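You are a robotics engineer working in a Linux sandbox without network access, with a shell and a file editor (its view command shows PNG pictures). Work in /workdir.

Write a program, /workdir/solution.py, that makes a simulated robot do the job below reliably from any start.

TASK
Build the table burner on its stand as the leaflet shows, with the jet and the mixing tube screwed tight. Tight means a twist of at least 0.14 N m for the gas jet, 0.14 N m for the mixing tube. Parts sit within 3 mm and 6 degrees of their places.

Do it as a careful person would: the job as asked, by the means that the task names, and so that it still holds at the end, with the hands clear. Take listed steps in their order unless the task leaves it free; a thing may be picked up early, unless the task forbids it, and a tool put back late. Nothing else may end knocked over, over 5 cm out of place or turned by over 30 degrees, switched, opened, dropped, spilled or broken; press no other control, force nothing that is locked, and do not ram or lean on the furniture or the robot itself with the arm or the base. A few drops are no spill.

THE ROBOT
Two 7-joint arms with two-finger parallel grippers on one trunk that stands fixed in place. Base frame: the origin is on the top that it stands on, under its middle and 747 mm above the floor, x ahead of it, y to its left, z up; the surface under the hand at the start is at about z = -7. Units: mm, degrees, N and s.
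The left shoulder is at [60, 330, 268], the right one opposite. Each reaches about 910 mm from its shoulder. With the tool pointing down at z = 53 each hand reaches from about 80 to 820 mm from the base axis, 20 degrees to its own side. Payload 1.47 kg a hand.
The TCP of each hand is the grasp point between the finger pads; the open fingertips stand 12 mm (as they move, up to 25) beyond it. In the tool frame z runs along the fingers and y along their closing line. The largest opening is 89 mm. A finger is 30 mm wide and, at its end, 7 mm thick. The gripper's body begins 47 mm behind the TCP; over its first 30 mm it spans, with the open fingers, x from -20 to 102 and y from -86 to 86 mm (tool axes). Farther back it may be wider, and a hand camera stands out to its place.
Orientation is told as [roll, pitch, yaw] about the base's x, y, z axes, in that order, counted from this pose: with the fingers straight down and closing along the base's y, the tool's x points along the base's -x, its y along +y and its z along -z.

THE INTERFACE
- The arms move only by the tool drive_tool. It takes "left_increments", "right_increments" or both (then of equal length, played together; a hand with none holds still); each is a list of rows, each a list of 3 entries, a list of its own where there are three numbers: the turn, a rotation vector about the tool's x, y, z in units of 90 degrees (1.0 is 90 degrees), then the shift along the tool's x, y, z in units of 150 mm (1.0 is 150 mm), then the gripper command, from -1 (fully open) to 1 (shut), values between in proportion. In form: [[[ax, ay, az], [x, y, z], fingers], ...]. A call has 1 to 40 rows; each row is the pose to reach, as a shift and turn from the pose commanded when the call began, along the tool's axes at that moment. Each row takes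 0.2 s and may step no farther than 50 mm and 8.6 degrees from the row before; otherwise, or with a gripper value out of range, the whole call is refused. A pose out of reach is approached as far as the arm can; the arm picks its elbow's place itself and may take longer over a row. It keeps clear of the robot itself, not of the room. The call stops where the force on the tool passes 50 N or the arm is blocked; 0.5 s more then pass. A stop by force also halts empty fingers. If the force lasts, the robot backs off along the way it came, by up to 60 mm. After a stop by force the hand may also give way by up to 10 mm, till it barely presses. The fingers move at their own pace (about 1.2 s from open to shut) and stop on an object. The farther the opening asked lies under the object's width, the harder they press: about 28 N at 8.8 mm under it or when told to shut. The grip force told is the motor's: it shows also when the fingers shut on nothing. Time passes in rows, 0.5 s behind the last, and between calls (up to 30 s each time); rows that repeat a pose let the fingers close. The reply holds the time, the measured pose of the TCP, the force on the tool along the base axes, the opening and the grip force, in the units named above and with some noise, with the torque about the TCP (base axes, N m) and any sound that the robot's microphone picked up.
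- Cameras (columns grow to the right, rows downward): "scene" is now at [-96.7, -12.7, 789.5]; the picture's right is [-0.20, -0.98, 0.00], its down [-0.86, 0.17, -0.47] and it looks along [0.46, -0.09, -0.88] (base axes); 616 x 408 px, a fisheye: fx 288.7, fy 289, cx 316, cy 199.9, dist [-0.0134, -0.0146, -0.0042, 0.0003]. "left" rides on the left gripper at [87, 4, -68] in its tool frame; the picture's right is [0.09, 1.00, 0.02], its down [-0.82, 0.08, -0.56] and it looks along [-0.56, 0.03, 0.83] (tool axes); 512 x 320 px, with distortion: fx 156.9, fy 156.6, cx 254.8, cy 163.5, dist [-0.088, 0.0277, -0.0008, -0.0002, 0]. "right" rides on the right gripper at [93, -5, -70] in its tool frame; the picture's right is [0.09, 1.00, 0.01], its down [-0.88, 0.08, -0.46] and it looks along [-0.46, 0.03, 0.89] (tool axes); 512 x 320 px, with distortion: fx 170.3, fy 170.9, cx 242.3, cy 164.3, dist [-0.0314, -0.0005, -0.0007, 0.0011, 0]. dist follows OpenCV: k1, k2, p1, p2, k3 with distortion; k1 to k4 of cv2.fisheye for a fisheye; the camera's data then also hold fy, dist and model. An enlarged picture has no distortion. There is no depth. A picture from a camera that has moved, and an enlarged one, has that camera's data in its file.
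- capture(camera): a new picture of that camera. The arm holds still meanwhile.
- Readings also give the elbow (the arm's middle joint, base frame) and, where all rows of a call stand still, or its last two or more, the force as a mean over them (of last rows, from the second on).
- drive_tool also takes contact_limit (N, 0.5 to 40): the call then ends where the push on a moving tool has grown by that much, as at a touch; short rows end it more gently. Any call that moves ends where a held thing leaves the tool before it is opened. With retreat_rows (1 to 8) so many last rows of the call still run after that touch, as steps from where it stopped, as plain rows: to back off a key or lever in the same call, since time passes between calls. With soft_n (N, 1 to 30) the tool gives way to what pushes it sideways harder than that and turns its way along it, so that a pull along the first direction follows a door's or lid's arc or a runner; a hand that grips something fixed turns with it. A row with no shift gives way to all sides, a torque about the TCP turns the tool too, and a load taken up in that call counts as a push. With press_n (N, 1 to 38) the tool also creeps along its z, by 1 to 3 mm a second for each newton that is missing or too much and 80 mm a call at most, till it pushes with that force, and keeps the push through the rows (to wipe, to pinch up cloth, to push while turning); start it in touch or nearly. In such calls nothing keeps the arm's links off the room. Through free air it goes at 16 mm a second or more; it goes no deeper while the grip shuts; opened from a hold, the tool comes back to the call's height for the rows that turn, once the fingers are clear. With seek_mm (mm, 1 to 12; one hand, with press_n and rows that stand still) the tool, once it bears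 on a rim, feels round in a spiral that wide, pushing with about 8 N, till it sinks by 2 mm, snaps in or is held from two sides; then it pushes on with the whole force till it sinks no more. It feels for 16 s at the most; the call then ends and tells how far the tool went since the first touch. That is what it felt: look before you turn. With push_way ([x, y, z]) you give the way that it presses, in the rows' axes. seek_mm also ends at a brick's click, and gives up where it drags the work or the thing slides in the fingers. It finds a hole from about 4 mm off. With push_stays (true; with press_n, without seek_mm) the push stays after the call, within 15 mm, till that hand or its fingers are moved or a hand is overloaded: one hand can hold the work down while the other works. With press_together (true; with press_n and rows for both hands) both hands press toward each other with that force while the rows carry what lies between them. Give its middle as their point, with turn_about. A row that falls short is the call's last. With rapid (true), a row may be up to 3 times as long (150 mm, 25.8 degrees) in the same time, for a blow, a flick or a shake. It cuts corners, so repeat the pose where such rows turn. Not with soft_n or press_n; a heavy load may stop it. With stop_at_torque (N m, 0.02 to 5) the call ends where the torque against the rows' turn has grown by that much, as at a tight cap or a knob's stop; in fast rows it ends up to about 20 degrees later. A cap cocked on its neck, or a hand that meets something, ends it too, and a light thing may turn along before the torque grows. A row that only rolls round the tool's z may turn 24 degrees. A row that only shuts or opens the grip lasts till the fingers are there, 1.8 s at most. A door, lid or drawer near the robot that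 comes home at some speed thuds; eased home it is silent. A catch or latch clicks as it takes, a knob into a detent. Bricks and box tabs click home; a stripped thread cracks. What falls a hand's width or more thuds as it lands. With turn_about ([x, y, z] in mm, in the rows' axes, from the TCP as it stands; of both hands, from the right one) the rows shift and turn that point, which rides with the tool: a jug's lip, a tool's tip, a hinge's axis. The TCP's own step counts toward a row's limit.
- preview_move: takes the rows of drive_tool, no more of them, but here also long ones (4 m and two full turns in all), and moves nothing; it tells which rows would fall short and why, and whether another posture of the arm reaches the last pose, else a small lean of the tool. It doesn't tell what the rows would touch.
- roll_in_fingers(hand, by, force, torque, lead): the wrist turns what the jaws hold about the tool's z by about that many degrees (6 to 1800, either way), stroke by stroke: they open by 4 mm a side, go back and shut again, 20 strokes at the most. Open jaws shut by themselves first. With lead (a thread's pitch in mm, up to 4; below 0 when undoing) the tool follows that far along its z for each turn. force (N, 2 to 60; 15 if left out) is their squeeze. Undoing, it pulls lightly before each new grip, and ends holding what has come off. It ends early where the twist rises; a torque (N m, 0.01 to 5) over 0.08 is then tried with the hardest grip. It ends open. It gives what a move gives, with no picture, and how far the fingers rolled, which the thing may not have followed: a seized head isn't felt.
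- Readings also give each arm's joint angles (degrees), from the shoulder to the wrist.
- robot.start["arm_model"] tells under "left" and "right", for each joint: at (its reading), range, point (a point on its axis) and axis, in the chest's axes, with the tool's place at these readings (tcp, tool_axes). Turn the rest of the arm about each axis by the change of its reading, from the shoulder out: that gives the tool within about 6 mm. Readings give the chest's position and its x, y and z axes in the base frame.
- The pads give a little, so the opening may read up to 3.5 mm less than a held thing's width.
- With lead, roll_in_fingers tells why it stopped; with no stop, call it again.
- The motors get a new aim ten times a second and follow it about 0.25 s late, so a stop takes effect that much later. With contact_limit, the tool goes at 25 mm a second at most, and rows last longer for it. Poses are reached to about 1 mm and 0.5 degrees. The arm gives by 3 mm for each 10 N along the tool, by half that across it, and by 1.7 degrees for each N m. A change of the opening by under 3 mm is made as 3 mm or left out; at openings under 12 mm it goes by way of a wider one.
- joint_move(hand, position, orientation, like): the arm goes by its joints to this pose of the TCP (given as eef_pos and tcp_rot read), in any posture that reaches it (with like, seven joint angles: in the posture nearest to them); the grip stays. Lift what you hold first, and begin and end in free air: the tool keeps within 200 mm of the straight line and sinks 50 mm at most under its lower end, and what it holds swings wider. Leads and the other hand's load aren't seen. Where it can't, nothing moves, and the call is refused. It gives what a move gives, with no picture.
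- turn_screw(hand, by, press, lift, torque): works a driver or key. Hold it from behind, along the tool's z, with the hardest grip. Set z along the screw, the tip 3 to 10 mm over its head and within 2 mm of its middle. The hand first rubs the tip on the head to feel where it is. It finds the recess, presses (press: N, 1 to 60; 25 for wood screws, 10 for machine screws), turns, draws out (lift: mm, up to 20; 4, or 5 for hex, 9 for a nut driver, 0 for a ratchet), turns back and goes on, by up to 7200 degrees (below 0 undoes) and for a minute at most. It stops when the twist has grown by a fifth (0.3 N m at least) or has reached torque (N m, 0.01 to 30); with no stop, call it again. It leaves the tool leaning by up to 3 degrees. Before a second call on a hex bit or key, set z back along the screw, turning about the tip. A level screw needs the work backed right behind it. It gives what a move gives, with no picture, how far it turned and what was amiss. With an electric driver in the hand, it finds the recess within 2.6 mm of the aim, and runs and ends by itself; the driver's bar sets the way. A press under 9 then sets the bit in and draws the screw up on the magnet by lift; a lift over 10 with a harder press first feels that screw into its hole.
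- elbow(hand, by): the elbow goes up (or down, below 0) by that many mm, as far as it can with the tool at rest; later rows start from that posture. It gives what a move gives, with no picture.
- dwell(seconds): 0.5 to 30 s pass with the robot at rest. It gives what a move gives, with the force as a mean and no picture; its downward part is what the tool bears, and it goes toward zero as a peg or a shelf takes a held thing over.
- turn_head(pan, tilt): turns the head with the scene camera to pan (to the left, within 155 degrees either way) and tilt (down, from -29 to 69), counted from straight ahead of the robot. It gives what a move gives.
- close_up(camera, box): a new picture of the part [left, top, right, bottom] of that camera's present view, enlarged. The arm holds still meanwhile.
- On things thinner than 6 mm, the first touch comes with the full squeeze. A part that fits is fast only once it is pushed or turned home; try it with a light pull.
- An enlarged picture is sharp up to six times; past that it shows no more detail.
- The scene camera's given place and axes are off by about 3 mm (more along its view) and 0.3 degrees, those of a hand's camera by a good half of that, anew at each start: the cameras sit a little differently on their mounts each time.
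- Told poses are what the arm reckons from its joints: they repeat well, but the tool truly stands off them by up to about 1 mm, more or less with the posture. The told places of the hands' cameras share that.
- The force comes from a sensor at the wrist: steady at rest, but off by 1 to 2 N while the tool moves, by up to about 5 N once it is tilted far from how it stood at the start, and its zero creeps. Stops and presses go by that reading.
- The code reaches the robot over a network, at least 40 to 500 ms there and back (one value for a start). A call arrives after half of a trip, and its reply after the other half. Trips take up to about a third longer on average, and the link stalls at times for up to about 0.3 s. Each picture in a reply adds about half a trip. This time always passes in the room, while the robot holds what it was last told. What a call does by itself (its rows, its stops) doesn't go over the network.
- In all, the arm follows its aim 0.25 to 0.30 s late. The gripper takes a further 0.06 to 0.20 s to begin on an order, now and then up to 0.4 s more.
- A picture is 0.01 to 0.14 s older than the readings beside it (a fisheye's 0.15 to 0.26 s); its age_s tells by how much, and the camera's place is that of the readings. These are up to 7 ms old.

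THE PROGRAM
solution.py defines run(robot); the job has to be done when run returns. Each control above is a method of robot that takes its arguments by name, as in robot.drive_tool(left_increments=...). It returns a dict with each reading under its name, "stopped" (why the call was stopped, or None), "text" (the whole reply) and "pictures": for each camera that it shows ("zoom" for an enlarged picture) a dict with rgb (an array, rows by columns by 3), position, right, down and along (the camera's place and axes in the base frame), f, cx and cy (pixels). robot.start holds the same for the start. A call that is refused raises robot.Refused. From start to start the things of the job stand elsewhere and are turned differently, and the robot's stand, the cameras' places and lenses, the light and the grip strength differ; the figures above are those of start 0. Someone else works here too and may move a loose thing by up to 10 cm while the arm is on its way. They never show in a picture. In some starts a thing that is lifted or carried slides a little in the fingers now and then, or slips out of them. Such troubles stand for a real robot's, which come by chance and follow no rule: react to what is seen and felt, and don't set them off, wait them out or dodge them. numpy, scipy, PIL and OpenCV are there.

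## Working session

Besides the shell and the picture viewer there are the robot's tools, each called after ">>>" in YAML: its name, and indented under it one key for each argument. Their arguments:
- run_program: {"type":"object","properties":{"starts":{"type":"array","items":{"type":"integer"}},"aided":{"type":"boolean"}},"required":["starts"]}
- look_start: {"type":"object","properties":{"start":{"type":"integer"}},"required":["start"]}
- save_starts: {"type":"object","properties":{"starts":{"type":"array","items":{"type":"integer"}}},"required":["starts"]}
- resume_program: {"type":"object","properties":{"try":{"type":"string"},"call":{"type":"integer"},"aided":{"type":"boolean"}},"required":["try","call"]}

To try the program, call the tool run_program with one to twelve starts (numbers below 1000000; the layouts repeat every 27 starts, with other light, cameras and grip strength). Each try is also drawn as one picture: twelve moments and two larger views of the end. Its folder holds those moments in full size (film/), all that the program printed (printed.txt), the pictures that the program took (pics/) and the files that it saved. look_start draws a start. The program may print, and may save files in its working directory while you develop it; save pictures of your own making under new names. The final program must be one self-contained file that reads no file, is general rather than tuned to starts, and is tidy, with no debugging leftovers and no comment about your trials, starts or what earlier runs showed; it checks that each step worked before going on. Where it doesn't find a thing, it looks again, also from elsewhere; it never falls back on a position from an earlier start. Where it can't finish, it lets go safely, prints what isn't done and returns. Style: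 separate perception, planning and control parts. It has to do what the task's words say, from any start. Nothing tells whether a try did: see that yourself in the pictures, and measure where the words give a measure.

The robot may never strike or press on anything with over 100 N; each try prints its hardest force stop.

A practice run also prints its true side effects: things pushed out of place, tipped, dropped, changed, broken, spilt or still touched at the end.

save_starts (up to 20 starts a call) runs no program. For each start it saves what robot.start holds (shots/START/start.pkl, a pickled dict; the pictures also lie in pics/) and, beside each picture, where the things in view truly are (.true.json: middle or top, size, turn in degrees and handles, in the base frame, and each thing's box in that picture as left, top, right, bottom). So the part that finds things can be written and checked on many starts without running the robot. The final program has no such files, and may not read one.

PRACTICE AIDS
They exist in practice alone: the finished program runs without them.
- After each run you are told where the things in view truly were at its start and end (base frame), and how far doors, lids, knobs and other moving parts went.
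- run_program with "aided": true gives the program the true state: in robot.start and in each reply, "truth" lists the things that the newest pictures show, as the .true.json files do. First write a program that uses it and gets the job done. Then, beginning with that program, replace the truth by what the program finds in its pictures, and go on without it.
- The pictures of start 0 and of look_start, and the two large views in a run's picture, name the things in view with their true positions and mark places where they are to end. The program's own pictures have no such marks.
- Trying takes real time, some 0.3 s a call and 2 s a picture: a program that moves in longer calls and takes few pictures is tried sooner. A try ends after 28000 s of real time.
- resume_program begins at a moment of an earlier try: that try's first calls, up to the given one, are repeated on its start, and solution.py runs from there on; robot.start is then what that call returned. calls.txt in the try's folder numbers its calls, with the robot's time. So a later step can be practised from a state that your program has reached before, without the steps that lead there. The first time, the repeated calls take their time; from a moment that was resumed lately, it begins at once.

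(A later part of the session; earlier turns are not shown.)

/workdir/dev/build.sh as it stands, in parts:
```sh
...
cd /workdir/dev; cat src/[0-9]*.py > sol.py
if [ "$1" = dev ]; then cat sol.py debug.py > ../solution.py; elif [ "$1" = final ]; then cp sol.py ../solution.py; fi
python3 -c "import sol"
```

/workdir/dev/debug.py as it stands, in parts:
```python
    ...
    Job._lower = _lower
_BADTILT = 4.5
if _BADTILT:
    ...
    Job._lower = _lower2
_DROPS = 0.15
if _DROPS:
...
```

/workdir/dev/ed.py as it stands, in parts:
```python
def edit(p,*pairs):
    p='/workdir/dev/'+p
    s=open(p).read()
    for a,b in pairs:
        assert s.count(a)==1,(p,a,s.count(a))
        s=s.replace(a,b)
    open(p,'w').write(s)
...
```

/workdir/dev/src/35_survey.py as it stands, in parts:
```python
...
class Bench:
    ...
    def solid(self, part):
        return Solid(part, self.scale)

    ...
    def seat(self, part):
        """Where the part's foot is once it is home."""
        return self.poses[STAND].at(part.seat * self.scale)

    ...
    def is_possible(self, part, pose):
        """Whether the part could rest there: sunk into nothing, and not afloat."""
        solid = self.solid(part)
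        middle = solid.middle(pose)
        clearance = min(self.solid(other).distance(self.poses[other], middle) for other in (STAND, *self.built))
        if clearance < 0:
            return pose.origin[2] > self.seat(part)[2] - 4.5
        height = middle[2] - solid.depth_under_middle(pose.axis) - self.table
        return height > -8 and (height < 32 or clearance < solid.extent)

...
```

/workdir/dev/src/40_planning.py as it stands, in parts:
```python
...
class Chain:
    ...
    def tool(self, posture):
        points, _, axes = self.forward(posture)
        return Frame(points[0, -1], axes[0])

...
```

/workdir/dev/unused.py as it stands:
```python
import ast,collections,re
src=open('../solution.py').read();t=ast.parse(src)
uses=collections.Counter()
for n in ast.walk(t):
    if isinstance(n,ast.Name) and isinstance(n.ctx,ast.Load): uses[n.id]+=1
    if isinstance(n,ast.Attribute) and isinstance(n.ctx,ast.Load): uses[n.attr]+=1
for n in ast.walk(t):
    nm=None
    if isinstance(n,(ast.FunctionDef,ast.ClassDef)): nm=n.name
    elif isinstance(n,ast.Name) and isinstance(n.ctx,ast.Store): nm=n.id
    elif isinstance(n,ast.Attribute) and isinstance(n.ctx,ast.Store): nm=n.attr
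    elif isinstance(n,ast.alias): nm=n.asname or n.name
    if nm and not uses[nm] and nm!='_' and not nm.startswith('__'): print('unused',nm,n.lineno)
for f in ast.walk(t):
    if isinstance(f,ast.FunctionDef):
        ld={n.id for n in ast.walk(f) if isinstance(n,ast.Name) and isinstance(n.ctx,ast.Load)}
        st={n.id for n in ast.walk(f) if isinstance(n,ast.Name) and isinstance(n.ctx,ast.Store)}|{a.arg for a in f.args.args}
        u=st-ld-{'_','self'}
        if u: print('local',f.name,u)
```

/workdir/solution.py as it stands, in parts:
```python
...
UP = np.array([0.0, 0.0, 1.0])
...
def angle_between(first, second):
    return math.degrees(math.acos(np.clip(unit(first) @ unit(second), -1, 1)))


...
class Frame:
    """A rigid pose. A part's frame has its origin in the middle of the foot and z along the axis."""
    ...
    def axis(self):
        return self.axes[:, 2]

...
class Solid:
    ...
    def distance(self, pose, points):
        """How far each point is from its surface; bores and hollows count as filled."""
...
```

```bash
cd /workdir/dev; sed -n 176,400p src/40_planning.py
```

```text
@dataclass
class Grip:
    """How the jaws hold a part."""
    part: Part
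    width: float
    in_hand: Frame          # the part's frame in the tool frame
    cost: float = 0.0
    for_fitting: bool = False


@dataclass
class Move:
    """Go by the joints to the entry, and from there in a straight line to the goal."""
    side: str
    posture: np.ndarray
    entry: Frame
    goal: Frame
    cost: float
    grip: Grip = None


def crowding(gaps):
    """What it costs to work with so little room."""
    return np.where(gaps > 0, 8 * np.exp(-np.maximum(gaps, 0) / 5) + np.exp(-np.maximum(gaps, 0) / 25), np.inf)


def grip_from_above(part, scale, band, offset=0):
    """The grip along the axis, which may lie off the pads' middle."""
    radius, low, _ = scale * np.array(band)
    foot = low + fingertip_reach(2 * radius)
    return Grip(part, 2 * radius, Frame.along((offset, 0, foot), -UP, (1, 0, 0)), 0.15 * abs(offset), True)


def floor_gap(solid, grip, up):
    """How far the hand stays over a floor on which the held part rests; up is given in the tool frame."""
    balls = hand_balls(grip.width + JAW_PLAY, fingertip_reach(grip.width))
    depth = solid.depth_under_middle(direction(0, angle_between(grip.in_hand.axis, up)))
    return np.min((balls[:, :3] - solid.middle(grip.in_hand)) @ up - balls[:, 3]) + depth


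def release_height(gap):
    """How far over the floor a part has to be let go, where the fingers reach lower than it does."""
    return np.clip(1.5 - gap, 0, 6)


def slanted_grips(part, scale, slant):
    """Grips in which the axis crosses the pads at a slant, with a long enough line of contact."""
    solid, axis = Solid(part, scale), -direction(0, slant)
    for band, offset, bite in itertools.product(part.bands, (-10, -5, 0, 5, 10), (4, 8, 14, 22)):
        radius, low, high = scale * np.array(band)
        tip = fingertip_reach(2 * radius)
        in_hand = Frame.along(np.array([offset, 0, tip - bite]) - axis * (low + high) / 2, axis, (1e-3, 0, -1))
        x, _, z = in_hand.to_world(np.arange(low, high)[:, None] * UP).T
        contact = np.sum((abs(x) < PAD_HALF_WIDTH - 1) & (z < tip - 1) & (z > tip - PAD_LENGTH))
        balls = hand_balls(2 * radius, tip)
        play = min(np.min(solid.distance(in_hand.shifted(error * axis), balls[:, :3]) - balls[:, 3])
                   for error in (-2.5, 2.5))
        if contact >= 7 and play > -0.5:
            grip = Grip(part, 2 * radius, in_hand, 18 / contact + 2 / bite)
            if abs(slant) < 90:
                grip.cost += np.interp(floor_gap(solid, grip, axis), (-5.5, -4, 2.5), (10, 2, 0))
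            yield grip


def righting_grips(part, scale):
    """For several leans of the hand, the best grip in which to take the lying part and stand it up."""
    solid = Solid(part, scale)
    for lean, sign in itertools.product(RIGHTING_LEANS, (-1, 1)):
        up = -direction(0, -sign * lean)
        yield from sorted(slanted_grips(part, scale, sign * (part.tilts[0] - lean)),
                          key=lambda grip: grip.cost + crowding(Room.FLOOR_GAIN * floor_gap(solid, grip, up)))[:1]


def endwise_grips(part, solid, pose):
    """Grips on the two ends of a lying part, for where there is no room at its sides."""
    tilt, way = angle_between(pose.axis, UP), unit(pose.axis * (1, 1, 0))
    ahead, behind = (solid.depth_under_middle(direction(0, 90 + sign * tilt)) for sign in (1, -1))
    width, centre = ahead + behind, solid.middle(pose) + way * (ahead - behind) / 2
    grips = []
    for sign, lean, offset, bite in itertools.product((-1, 1), (-25, 0, 25), (-7, 0, 7), (3, 8)):
        tool = Frame.along(centre, turn_about(way, lean) @ -UP, sign * np.cross(way, UP))
        tool = tool.shifted(tool.axes @ (offset, 0, bite - fingertip_reach(min(width, FULL_OPENING))))
        grips.append(Grip(part, width, tool.inverse() @ pose, 4 + 0.15 * abs(offset) + 2 / bite))
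    return grips if width + JAW_PLAY < FULL_OPENING else []


class Planner:
    """Chooses moves from the bench as it is known and the postures in which the arms stand."""
    STAND_OFF, TRAVEL_GAP = 55.0, 22.0

    def __init__(self, bench, chains, postures):
        self.bench, self.chains, self.postures = bench, chains, postures
        self._places = {}

    def room(self, *without):
        return Room(self.bench, [chain.shoulder for chain in self.chains.values()], without)

    def _moves(self, side, entries, goals, costs, balls, room, most=None):
        """The moves that this arm can make, cheapest first, each with the index of its goal."""
        chain = self.chains[side]
        options = [(k, seed) for k in np.argsort(costs)[:most] if np.isfinite(costs[k])
                   for seed in chain.seeds(goals[k])]
        if not options:
            return []
        indices, seeds = zip(*options)
        at_goal, goal_strain = chain.solve([goals[k] for k in indices], seeds)
        at_entry, entry_strain = chain.solve([entries[k] for k in indices], at_goal)
        totals = np.take(costs, indices) + np.maximum(goal_strain, entry_strain)
        totals += np.linalg.norm((at_entry - self.postures(side)) * (1, 1, 1, 1, 1, 1, 0.5), axis=1) / 200
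        totals[abs(at_entry - at_goal).max(1) > 50] = np.inf
        alive = np.flatnonzero(np.isfinite(totals))
        if len(alive):
            totals[alive] += 0.5 * crowding(room.arm_gaps(chain, at_goal[alive], balls[balls[:, 3] > 0]))
            totals[alive] += 0.5 * crowding(room.arm_gaps(chain, at_entry[alive], balls))
        moves = {}
        for option in np.argsort(totals):
            k = indices[option]
            if np.isfinite(totals[option]) and k not in moves:
                moves[k] = Move(side, at_entry[option], entries[k], goals[k], totals[option])
        return list(moves.items())

    def _visits(self, side, tools, balls, room):
        return dict(self._moves(side, tools, tools, crowding(room.hand_gaps(tools, balls) - 10), balls, room))

    def viewpoints(self, side, tools):
        """Ways to bring the open hand to any of the tool frames, best first."""
        balls = hand_balls(FULL_OPENING, fingertip_reach(FULL_OPENING))
        return list(self._visits(side, tools, balls, self.room()).values())

    def _grasps(self, part, options, sides=SIDES):
        """Moves for the (grip, frame of the part) options, cheapest first."""
        solid, room, found = self.bench.solid(part), self.room(part), []
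        for width in {grip.width for grip, _ in options}:
            grips, frames = zip(*(option for option in options if option[0].width == width))
            tip = fingertip_reach(width)
            balls = hand_balls(width + JAW_PLAY, tip)
            goals = [frame @ grip.in_hand.inverse() for grip, frame in zip(grips, frames)]
            overlaps = [tip - solid.middle(grip.in_hand)[2] + solid.depth_under_middle(grip.in_hand.axis)
                        for grip in grips]
            entries = [goal.shifted(-goal.axis * (overlap + self.STAND_OFF)) for goal, overlap in zip(goals, overlaps)]
            gaps = np.min([room.hand_gaps([goal.shifted(share * (entry.origin - goal.origin))
                                           for goal, entry in zip(goals, entries)], balls)
                           for share in (0, 0.3, 0.65)], axis=0)
            costs = crowding(gaps) + [grip.cost + 4 * abs(goal.axes[2, 1]) for grip, goal in zip(grips, goals)]
            cheapest = {(frames[k], *np.round(goals[k].axes, 2).flat): k for k in np.argsort(-costs)}
            costs[np.setdiff1d(range(len(costs)), list(cheapest.values()))] = np.inf
            for side in sides:
                found += [replace(move, grip=grips[k]) for k, move in
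                          self._moves(side, entries, goals, costs, balls, room)]
        return sorted(found, key=lambda move: move.cost)

    def _straight_options(self, part):
        """The pairs of a grip and a frame of the part in which the hand comes down along the part's axis."""
        pose = self.bench.poses[part]
        grips = [grip_from_above(part, self.bench.scale, part.bands[0], offset) for offset in (0, -7, 7)]
        return list(itertools.product(grips, rolled(pose, 10))) if angle_between(pose.axis, UP) < 12 else []

    def _slanted_options(self, part):
        """The other pairs of a grip and a frame of the part in which the hand comes from somewhere above."""
        pose, solid = self.bench.poses[part], self.bench.solid(part)
        if is_standing(pose):
            frames, leans, options = rolled(pose, 20), (12, 25, 45, 63), []
        else:
            frames = [end.facing(turn_about(end.axis, flip + roll) @ UP)
                      for end in [pose] + [solid.reversed(pose)] * part.reversible
                      for flip in (0, 180) for roll in (-15, 0, 15)]
            leans = (-25, -12, 0, *RIGHTING_LEANS)
            options = [(grip, pose) for grip in endwise_grips(part, solid, pose)]
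        for lean, sign in itertools.product(leans, (-1, 1)):
            slant = sign * (angle_between(pose.axis, UP) - lean)
            options += itertools.product(slanted_grips(part, self.bench.scale, slant), frames)
        return [(grip, frame) for grip, frame in options if (frame.axes @ grip.in_hand.axes[2])[2] < -0.35]

    def grasps(self, part):
        """Ways to take the part, best first: so that it can be fitted, or else put down better."""
        plans = self._plans(part, self._straight_options(part))
        if not any(plan.cost < 8 for plan in plans):
            plans += self._plans(part, self._slanted_options(part))
        return sorted(plans, key=lambda plan: plan.cost)

    def _plans(self, part, options):
        """The better grasps among the options, with the cost of what follows them added."""
        plans, sequels = [], {}
        for move in self._grasps(part, options):
            if len(plans) > 8 and move.cost + 3 > min(plan.cost for plan in plans) and not move.grip.for_fitting:
                break
            kind = (move.side, move.grip.width, self._suits_fitting(move.grip), *np.round(move.grip.in_hand.axis, 2))
            if kind not in sequels:
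                sequels[kind] = self._sequel(move.side, move.grip)
            cost, for_fitting = sequels[kind]
            if np.isfinite(cost):
                plans.append(replace(move, cost=move.cost + cost, grip=replace(move.grip, for_fitting=for_fitting)))
        return plans

    def _sequel(self, side, grip):
        """What it costs to go on from a grip, and whether the part is then fitted at once."""
        if self._suits_fitting(grip):
            fittings = self.fittings(side, grip)
            if fittings:
                return fittings[0].cost, True
        return min((move.cost for move in self.set_downs(side, grip)), default=np.inf), False

    def _suits_fitting(self, grip):
        """Whether the grip is straight enough, and lets the part get home before the fingers meet its host."""
        bench, part = self.bench, grip.part
        tool = Frame(bench.seat(part)) @ grip.in_hand.inverse()
        fingers = tool.to_world(finger_points(grip.width, fingertip_reach(grip.width)))
        gap = bench.solid(part.host).distance(Frame(bench.seat(part.host)), fingers).min()
        return gap > 1.5 and angle_between(tool.axis, -UP) < (5 if part.threaded else 30)

    def _screwing_grip(self, part):
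        return grip_from_above(part, self.bench.scale, max(part.bands))

    def screw_holds(self, part):
        """Ways to bring the jaws round the widest wall of a part that stands on its thread."""
        upright = Frame(np.r_[self.bench.middle(part.host)[:2], self.bench.poses[part].origin[2]])
        return self._grasps(part, [(self._screwing_grip(part), frame) for frame in rolled(upright, 10)])

    def in_the_sweep(self, part):
        """The loose parts that the hand would brush while it screws this one."""
        bench, grip = self.bench, self._screwing_grip(part)
        balls = hand_balls(grip.width + JAW_PLAY, fingertip_reach(grip.width))
        swept = np.array([(frame @ grip.in_hand.inverse()).to_world(balls[:, :3])
```

```bash
cd /workdir/dev; cat > /tmp/e.py <<'EOF'
from ed import *
edit('src/40_planning.py',
 ('''        """Whether the grip is straight enough, and lets the part get home before the fingers meet its host."""
''','''        """Whether the grip is straight enough, and the part's host stays in view and clear of the fingers."""
'''),
 ('''        gap = bench.solid(part.host).distance(Frame(bench.seat(part.host)), fingers).min()
        return gap > 1.5 and angle_between(tool.axis, -UP) < (5 if part.threaded else 30)
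''','''        gap = bench.solid(part.host).distance(Frame(bench.seat(part.host)), fingers).min()
        hidden = grip.in_hand.axis[0] > 0.25 and bench.solid(part).radius > bench.solid(part.host).radius
        return gap > 1.5 and not hidden and angle_between(tool.axis, -UP) < (5 if part.threaded else 30)
'''))
edit('src/35_survey.py',
 ('''            return pose.origin[2] > self.seat(part)[2] - 4.5
''','''            return pose.origin[2] > self.seat(part)[2] - max(4.5, solid.length / 12)
'''))
edit('debug.py', ('_BADTILT = 4.5','_BADTILT = 0'), ('_DROPS = 0.15','_DROPS = 0'))
EOF
PYTHONPATH=.:$PYTHONPATH python3 /tmp/e.py; ./build.sh final; awk 'length>120' src/*.py; python3 unused.py; sed -n 1,40p ../solution.py; cp ../solution.py final_v2.py; python3 -m pyflakes ../solution.py 2>&1 | head
```

```text
"""Builds the table burner on its stand.

The file has five parts: the catalog of what is known about the parts, perception (pictures to
poses), planning (poses to collision-free arm postures), control (postures to robot calls) and
the job, which ties them together. Lengths are in mm and angles in degrees.
"""
import collections
import contextlib
import functools
import itertools
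import math
from dataclasses import dataclass, field, replace

import cv2
import numpy as np
from scipy.spatial.transform import Rotation

UP = np.array([0.0, 0.0, 1.0])
SIDES = ("left", "right")


class Setback(Exception):
    """A step did not work out; it may be tried again."""


class NoWay(Setback):
    """A move cannot be made, and nothing has moved."""


def unit(vectors):
    vectors = np.asarray(vectors, float)
    return vectors / np.maximum(np.linalg.norm(vectors, axis=-1, keepdims=True), 1e-12)


def direction(azimuth, tilt=90.0):
    """The unit vector that leans from the vertical by tilt toward an azimuth."""
    azimuth, tilt = math.radians(azimuth), math.radians(tilt)
    return np.array([math.cos(azimuth) * math.sin(tilt), math.sin(azimuth) * math.sin(tilt), math.cos(tilt)])
python3.13: No module named pyflakes
```

```bash
cd /workdir/dev; cat src/50_control.py; sed -n 400,520p src/40_planning.py
```

```text
# ----------------------------------------------------------------------------------------------
# Control: the calls to the robot, and what its replies tell.
# ----------------------------------------------------------------------------------------------

TOOL_AT_ZERO = np.diag([-1.0, 1.0, -1.0])


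class Camera:
    """Takes enlarged pictures of places in the room."""

    def __init__(self, robot, name):
        self.robot, self.name, self.lens = robot, name, robot.start["pictures"][name]
        self.correction = Frame(np.zeros(3))

    def enlarge(self, frame, point, reach):
        """A picture of all within reach of the point, with the camera standing at frame."""
        facing = Frame.along(point, point - frame.origin, frame.axes[:, 0])
        local = frame.to_local(facing.to_world(reach * np.array([direction(angle) for angle in range(0, 360, 45)])))
        off_axis = np.minimum(np.arctan2(np.hypot(local[:, 0], local[:, 1]), local[:, 2]), 1.1)
        radius = off_axis if self.lens["model"] == "fisheye" else np.tan(off_axis)
        radius = radius * (1 + self.lens["dist"][0] * np.minimum(radius, 1) ** 2)
        pixels = (self.lens["cx"], self.lens["cy"]) + self.lens["f"] * radius[:, None] * unit(local[:, :2])
        size = np.array(self.lens["rgb"].shape[1::-1])
        low = np.clip(pixels.min(0), 0, size - 24)
        box = [int(edge) for edge in (*low, *np.clip(pixels.max(0), low + 24, size))]
        return self.robot.close_up(camera=self.name, box=box)["pictures"]["zoom"]


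class Arm:
    """One arm with its gripper and hand camera."""

    def __init__(self, robot, side):
        start = robot.start
        self.robot, self.side, self.camera = robot, side, Camera(robot, side)
        self.chain = Chain(start["arm_model"][side],
                           Frame(np.array(start["chest position"]), np.array(start["chest axes"]).T))
        self._read(start)
        self.asked_opening, self.grip = self.opening, None
        self.mount = self.tool.inverse() @ camera_frame(self.camera.lens)

    def _read(self, reply):
        """Takes in a reply's readings; returns why the call was stopped, if it was."""
        def reading(name):
            return np.array(reply[f"{self.side}_{name}"], float)

        turn = Rotation.from_euler("xyz", reading("tcp_rot"), degrees=True).as_matrix()
        self.tool = Frame(reading("eef_pos"), turn @ TOOL_AT_ZERO)
        self.posture, self.force = reading("joint angles"), reading("ft_force")
        self.opening, self.squeeze = float(reading("grip_width")), float(reading("grasp_force"))
        return reply["stopped"]

    def _call(self, control, **arguments):
        try:
            return self._read(control(**arguments))
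        except self.robot.Refused as refusal:
            raise NoWay(f"the robot refused a move: {refusal}") from refusal

    def _row(self, goal, share=1.0):
        fingers = float(np.clip(1 - 2 * self.asked_opening / FULL_OPENING, -1, 1))
        return [(self.tool.turn_to(goal) * share / 90).tolist(),
                (self.tool.to_local(goal.origin) * share / 150).tolist(), fingers]

    def _rows(self, goal, step):
        count = int(np.clip(math.ceil(max(self.tool.distance_to(goal) / step, self.tool.angle_to(goal) / 6)), 1, 38))
        return [self._row(goal, share) for share in np.arange(1, count + 1) / count]

    def _drive(self, rows, **options):
        return self._call(self.robot.drive_tool, **{f"{self.side}_increments": rows}, **options)

    def _drive_freely(self, rows):
        stopped = self._drive(rows + rows[-1:])
        if stopped:
            raise Setback(f"the {self.side} hand was stopped: {stopped}")

    def _can_drive(self, rows):
        return "fall short" not in self.robot.preview_move(**{f"{self.side}_increments": rows})["text"]

    def holds(self):
        return self.squeeze > 3

    def settle(self, seconds=0.5):
        self._call(self.robot.dwell, seconds=seconds)

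    def can_glide(self, goal):
        return self._can_drive(self._rows(goal, 30))

    def glide(self, goal, step=25.0):
        """Moves the tool in a straight line through free air."""
        for leeway in (1.5, 4):
            self._drive_freely(self._rows(goal, step))
            if self.tool.distance_to(goal) < leeway:
                return
        raise Setback(f"the {self.side} hand fell short")

    def feel(self, goal, force, step):
        """Moves the tool in a straight line, but stops at a push of that force; tells whether it stopped."""
        rows = self._rows(goal, step)
        return bool(self._drive(rows + rows[-1:], contact_limit=force))

    def swing(self, posture):
        """Goes to a posture by the joints."""
        goal = self.chain.tool(posture)
        orientation = Rotation.from_matrix(goal.axes @ TOOL_AT_ZERO).as_euler("xyz", degrees=True)
        stopped = self._call(self.robot.joint_move, hand=self.side, position=goal.origin.tolist(),
                             orientation=orientation.tolist(), like=[float(angle) for angle in posture])
        if stopped or self.tool.distance_to(goal) > 10:
            raise Setback(f"the {self.side} arm was stopped: {stopped}")

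    def carry(self, posture):
        """Follows the way of a swing at a gentle pace, as far as rows can; tells whether that led to the posture."""
        way = [self.chain.tool(between) for between in np.linspace(self.posture, posture, 300)]
        paces = np.cumsum([max(a.distance_to(b) / 14, a.angle_to(b) / 6) for a, b in zip(way, way[1:])])
        stops = [way[k + 1] for k in np.searchsorted(paces, np.arange(1, paces[-1]))] + way[-1:]
        for first in range(0, len(stops), 25):
            rows = [self._row(stop) for stop in stops[first:first + 25]]
            if not self._can_drive(rows):
                break
            self._drive_freely(rows)
        return abs(self.posture - posture).max() < 10 and self.tool.distance_to(way[-1]) < 5

    def set_opening(self, opening):
        self.asked_opening = min(opening, FULL_OPENING)
        self._drive(self._rows(self.tool, 1) * 3)

    def screw(self, angle, torque):
        """Turns what stands between the jaws on its thread; tells whether the twist rose to the torque."""
        stopped = self._call(self.robot.roll_in_fingers, hand=self.side, by=angle, torque=torque,
                             lead=math.copysign(THREAD_PITCH, angle))
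        self.asked_opening = self.opening
        return "rose to the torque" in (stopped or "")

    def look(self, point, reach):
        return View(self.camera.enlarge(self.tool @ self.mount, point, reach), self.camera.correction)


class Motion:
    """Carries out the planner's moves, with one arm at work and the other out of the way."""

    def __init__(self, robot, bench):
        self.bench, self.arms = bench, {side: Arm(robot, side) for side in SIDES}
        self.planner = Planner(bench, {side: arm.chain for side, arm in self.arms.items()},
                               lambda side: self.arms[side].posture)

    def _load(self, arm):
        """The balls that cover the hand and what it holds, and the held part."""
        balls = hand_balls(arm.opening, fingertip_reach(arm.opening))
        if not arm.grip:
            return balls, None
        return np.r_[balls, solid_balls(self.bench.solid(arm.grip.part), arm.grip.in_hand)], arm.grip.part

    def travel(self, arm, posture, gently=True):
        """Goes to a posture by a clear route; with a load gently, wherever that is possible."""
        for stop in self.planner.route(arm.side, posture, *self._load(arm)):
            if not (arm.grip and gently):
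                arm.swing(stop)
            elif not arm.carry(stop):
                self.travel(arm, stop, gently=False)

    def park(self, *arms):
        """Swings the arms to the sides, where they hide nothing from the scene camera."""
        for arm in arms or self.arms.values():
            goal = np.r_[PARK_POSTURE, np.clip(arm.posture[6], -150, 150)]
            if abs(goal - arm.posture)[:6].max() < 10:
                continue
            if self.bench.leaflet:
                self.travel(arm, goal)
            else:
                arm.swing(goal)

    def enter(self, moves, purpose):
        """Goes to the entry of the first move that works out; returns the arm and that move."""
        tried = []
        for move in moves:
            if len(tried) == 8:
                break
            if any(side == move.side and abs(posture - move.posture).max() < 15 for side, posture in tried):
                continue
            tried.append((move.side, move.posture))
            arm = self.arms[move.side]
            self.park(*(other for other in self.arms.values() if other is not arm))
            with contextlib.suppress(NoWay):
                self._go_to_entry(arm, move)
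                if move.goal is move.entry or arm.can_glide(move.goal):
                    return arm, move
        raise NoWay(f"neither arm can {purpose}")

    def _go_to_entry(self, arm, move):
        distance, angle = arm.tool.distance_to(move.entry), arm.tool.angle_to(move.entry)
        if distance > 20 or angle > 20 or abs(arm.posture - move.posture).max() > 25:
            self.travel(arm, move.posture)
            arm.settle()
        elif distance > 3 or angle > 2:
            arm.glide(move.entry)

    def withdraw(self, arm):
        """Takes the hand straight out of the work: upward with a load, else back along its fingers."""
        balls, part = self._load(arm)
        arm.glide(self.planner.way_out(arm.tool, balls, UP if part else -arm.tool.axis, part), 12)

    def release(self, arm):
        arm.set_opening(arm.grip.width + JAW_PLAY)
        arm.grip = None
        self.withdraw(arm)


        balls = hand_balls(grip.width + JAW_PLAY, fingertip_reach(grip.width))
        swept = np.array([(frame @ grip.in_hand.inverse()).to_world(balls[:, :3])
                          for frame in rolled(Frame(bench.seat(part)), 10)])
        later = [other for other in BUILD_ORDER[BUILD_ORDER.index(part) + 1:] if other in bench.poses]
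        return [other for other in later
                if np.min(bench.solid(other).distance(bench.poses[other], swept) - balls[:, 3]) < 5]

    def _placings(self, side, grip, frames, rise, margin, further_costs=0.0):
        """Moves that bring the held part down to any of the frames, cheapest first."""
        room = self.room(grip.part)
        balls = hand_balls(grip.width + JAW_PLAY, fingertip_reach(grip.width))
        goals = [frame @ grip.in_hand.inverse() for frame in frames]
        drops = release_height(np.array([np.min(goal.to_world(balls[:, :3])[:, 2] - balls[:, 3]) for goal in goals])
                               - self.bench.ground(np.array([frame.origin for frame in frames])))
        goals = [goal.shifted(drop * UP) for goal, drop in zip(goals, drops)]
        entries = [goal.shifted(rise * UP) for goal in goals]
        gaps = np.minimum(room.hand_gaps(goals, balls),
                          room.hand_gaps([goal.shifted(-self.STAND_OFF * goal.axis) for goal in goals], balls))
        costs = crowding(gaps - margin) + 0.4 * drops + further_costs
        return [move for _, move in self._moves(side, entries, goals, costs, balls, room, most=100)]

    def _free_spots(self, part, side):
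        """Level places with room all round, within easy reach of the arm."""
        bench = self.bench
        spots = grid_around(np.array([330.0, 0, 0]), 450, 15)
        spots = spots[spots[:, 0] > 170]
        spots[:, 2] = bench.ground(spots)
        reach = np.linalg.norm((spots - self.chains[side].shoulder)[:, :2], axis=1)
        costs = 0.2 * abs(reach - 380) - self.room(part).gaps((spots + 25 * UP)[:, None], 0, far=100)
        costs[np.linalg.norm(spots - bench.poses[STAND].origin, axis=1) < 165] += 100
        for board in bench.boards:
            costs[abs(board.outside_by(spots)) < 45] += 100
        chosen = []
        for _ in range(4):
            chosen.append(spots[np.argmin(costs)])
            costs[np.linalg.norm(spots - chosen[-1], axis=1) < 60] += 100
        return chosen

    def _resting_places(self, part, side):
        """Frames in which the part may be left on a free spot, and what it costs to go on from each."""
        solid, scale, spots = self.bench.solid(part), self.bench.scale, self._free_spots(part, side)
        standing, grip = [], grip_from_above(part, scale, part.bands[0])
        for frames in (rolled(Frame(spot), 20) for spot in spots):
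            for move in self._grasps(part, [(grip, frame) for frame in frames])[:1]:
                standing += [(frame, move.cost) for frame in frames]
        places = standing + [(solid.reversed(frame), cost + 30) for frame, cost in standing]
        lying = [solid.centred(spot + solid.depth_under_middle(axis) * UP, axis).facing(UP)
                 for spot in spots for axis in (direction(yaw, part.tilts[0]) for yaw in range(0, 360, 20))]
        for grip in righting_grips(part, scale):
            for onward in self._leavings(side, grip, standing)[:1]:
                places += [(move.goal @ grip.in_hand, move.cost + onward.cost + 1)
                           for move in self._grasps(part, [(grip, frame) for frame in lying], [side])[:30]]
        return places

    def _leavings(self, side, grip, places):
        """Moves that leave the held part in any of the places, with the hand on the side that its x points to."""
        grip = replace(grip, in_hand=grip.in_hand.facing((1e-3, 0, -1)))
        places = [(frame, cost) for frame, cost in places if (frame.axes @ grip.in_hand.axes[2])[2] < 0]
        if not places:
            return []
        frames, costs = zip(*places)
        return self._placings(side, grip, frames, 45, 2, costs)

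    def set_downs(self, side, grip):
        """Ways to stand the held part on a free spot, or else to leave it so that it is easy to stand up."""
        key = (grip.part, side, *(pose for _, pose in self.bench.others(grip.part)))
        if key not in self._places:
            self._places[key] = self._resting_places(grip.part, side)
        return self._leavings(side, grip, self._places[key])

    def fittings(self, side, grip, toward=None):
        """Ways to lower the held part onto its seat; with toward, so that one of its holes faces that way."""
        seat = Frame(self.bench.seat(grip.part))
        frames = rolled(seat, 10)
        if toward is not None:
            frames = [seat.facing(turn_about(UP, angle) @ toward) for angle in range(0, 360, 90)]
        headroom = 20 + self.bench.solid(grip.part).length / 4
        return self._placings(side, grip, frames, self.bench.burner_top() + headroom - seat.origin[2], -8)

    def way_out(self, tool, balls, way, *without):
        """The nearest pose along that way in which the hand is well clear, or else the clearest."""
        tools = [tool.shifted(distance * way) for distance in range(50, 140, 20)]
        return tools[np.argmax(np.minimum(self.room(*without).hand_gaps(tools, balls), self.TRAVEL_GAP + 8))]

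    def _passable(self, chain, start, goal, balls, room, least):
        steps = np.linspace(start, goal, math.ceil(abs(goal - start).max() / 2.5) + 2)
        tcps = chain.forward(steps)[0][:, -1]
        detour = np.linalg.norm(tcps - np.linspace(tcps[0], tcps[-1], len(tcps)), axis=1).max()
        if detour > 150 or tcps[:, 2].min() < min(tcps[0, 2], tcps[-1, 2]) - 30:
            return False
        gaps = room.arm_gaps(chain, steps, balls)
        from_ends = np.minimum(gaps[0] + 2 * np.arange(len(gaps)), gaps[-1] + 2 * np.arange(len(gaps))[::-1])
        return bool(np.all(gaps >= np.minimum(from_ends - 6, least)))

    def route(self, side, goal, balls, *without):
        """Postures that lead to the goal in joint moves, with up to two stopovers."""
        chain, room, start = self.chains[side], self.room(*without), self.postures(side)
        ends = [start, goal, (start + goal) / 2]
        shifts = np.array([(0, 0, 70), (0, 0, 160), (0, 0, 260), (-80, 0, 110), (120, 0, 110)])
        raised = [(chain.tool(end).shifted(shift), end) for end in ends
                  for shift in (*shifts, -70 * chain.tool(end).axis)]
        stopovers = list(chain.solve(*zip(*raised))[0])
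        stopovers += [np.r_[swing, PARK_POSTURE[1:], end[6]] for swing in (35, 70) for end in ends]
        stopovers = list(itertools.compress(stopovers, room.arm_gaps(chain, stopovers, balls) > self.TRAVEL_GAP))
        nodes = [start, goal] + stopovers
        paths = [(0, *via, 1) for count in range(3) for via in itertools.permutations(range(2, len(nodes)), count)]
        paths.sort(key=lambda path: sum(20 + np.linalg.norm(nodes[a] - nodes[b]) for a, b in zip(path, path[1:])))
        passable = functools.cache(lambda a, b, least: self._passable(chain, nodes[a], nodes[b], balls, room, least))
        for least, path in itertools.product((self.TRAVEL_GAP, 6), paths):
            if all(passable(a, b, least) for a, b in zip(path, path[1:])):
                return [nodes[k] for k in path[1:]]
        raise NoWay(f"the {side} arm has no clear way")
```

```bash
cd /workdir; grep -n "open(\|pickle\|truth\|imwrite\|print(\|TEST\|sleep\|dwell" solution.py; grep -n "#" solution.py | grep -v "# ----" | cut -c1-150
```

```text
1337:        self._call(self.robot.dwell, seconds=seconds)
1874:        print(f"Not done: {', '.join(left)}." if left else "The burner is built.")
1887:                print(f"Setback: {setback}.")
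111:# Catalog: the parts at their nominal size. The true size is measured and applied as a scale.
117:    tint: tuple             # log red/green, blue/green and brightness, against the table
118:    outline: tuple          # closed (radius, height) section of the solid of revolution
119:    tilts: tuple = ()       # tilts, other than upright, at which it can lie on the table or a board's edge
120:    bands: tuple = ()       # (radius, from height, to height) of the walls to hold; the first is for fitting
121:    holes: tuple = ()       # wall radius, height and radius of its four air holes
122:    host: "Part" = None     # the part whose top it has to meet first
123:    seat: float = 0.0       # height of its foot over the stand's foot, once it is home
124:    lean: float = 5.5       # how far it may lean there
125:    play: float = 5.0       # how far its middle may be off the burner's axis there
166:LEAFLET_DEPTH, LEAFLET_HEIGHT = 0.458, 0.633        # as shares of its width
171:# Perception: the edges that a solid of revolution would show are matched with a picture's edges.
267:    BINS = 12               # edge directions told apart in a scan
391:    score: float            # mean strength of the picture's edges along the expected ones, 0 to 1
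541:        self.outposts = []      # the far ends of parts that were found astray: the wall lies behind them
614:    LEAST, SURE = 0.28, 0.42        # scores
744:# Planning: grasps, places, postures and routes that keep the arm clear of everything.
748:JAW_PLAY = 12.0             # how much wider than a part the jaws are as they come and go
751:RIGHTING_LEANS = (12, 19, 25, 32, 45, 55, 63)       # of the hand, toward the top end of a lying part
799:    WILLINGNESS = np.array([1, 1, 0.3, 1, 1, 1, 6])     # how readily each joint moves in a search
800:    MARGINS = np.array([12, 8, 12, 2, 12, 8, 18])       # kept from the ends of each joint's range
858:    FLOOR_GAIN = 5.0        # heights are known well, so a gap over the table or a board counts this many times
859:    SIDE_ROOM = 340.0       # how far the arms may go outward of their shoulders
860:    WALL_SKEW = 0.15        # how far the wall may be from square to the robot, as a slope
925:    in_hand: Frame          # the part's frame in the tool frame
1257:# Control: the calls to the robot, and what its replies tell.
1462:# The job: where to look, and what to do in which order.
1472:    FAIR, GOOD, SURE = 0.4, 0.52, 0.6       # scores of a hand camera's sightings
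1690:        captive = min(len(bench.built), BUILD_ORDER.index(GALLERY))     # nothing under the gallery can fall off
1701:    SQUEEZE = 7.0           # how far under a part's width the jaws are asked to go
1702:    TORQUE = 0.2            # N m
1703:    PATIENCE = 8            # setbacks allowed for each step
1704:    AIMS = ((0, 0), (-1, 0), (-0.3, 0.9), (-0.3, -0.9), (1, 0))     # where to try, round the middle of a mouth
```

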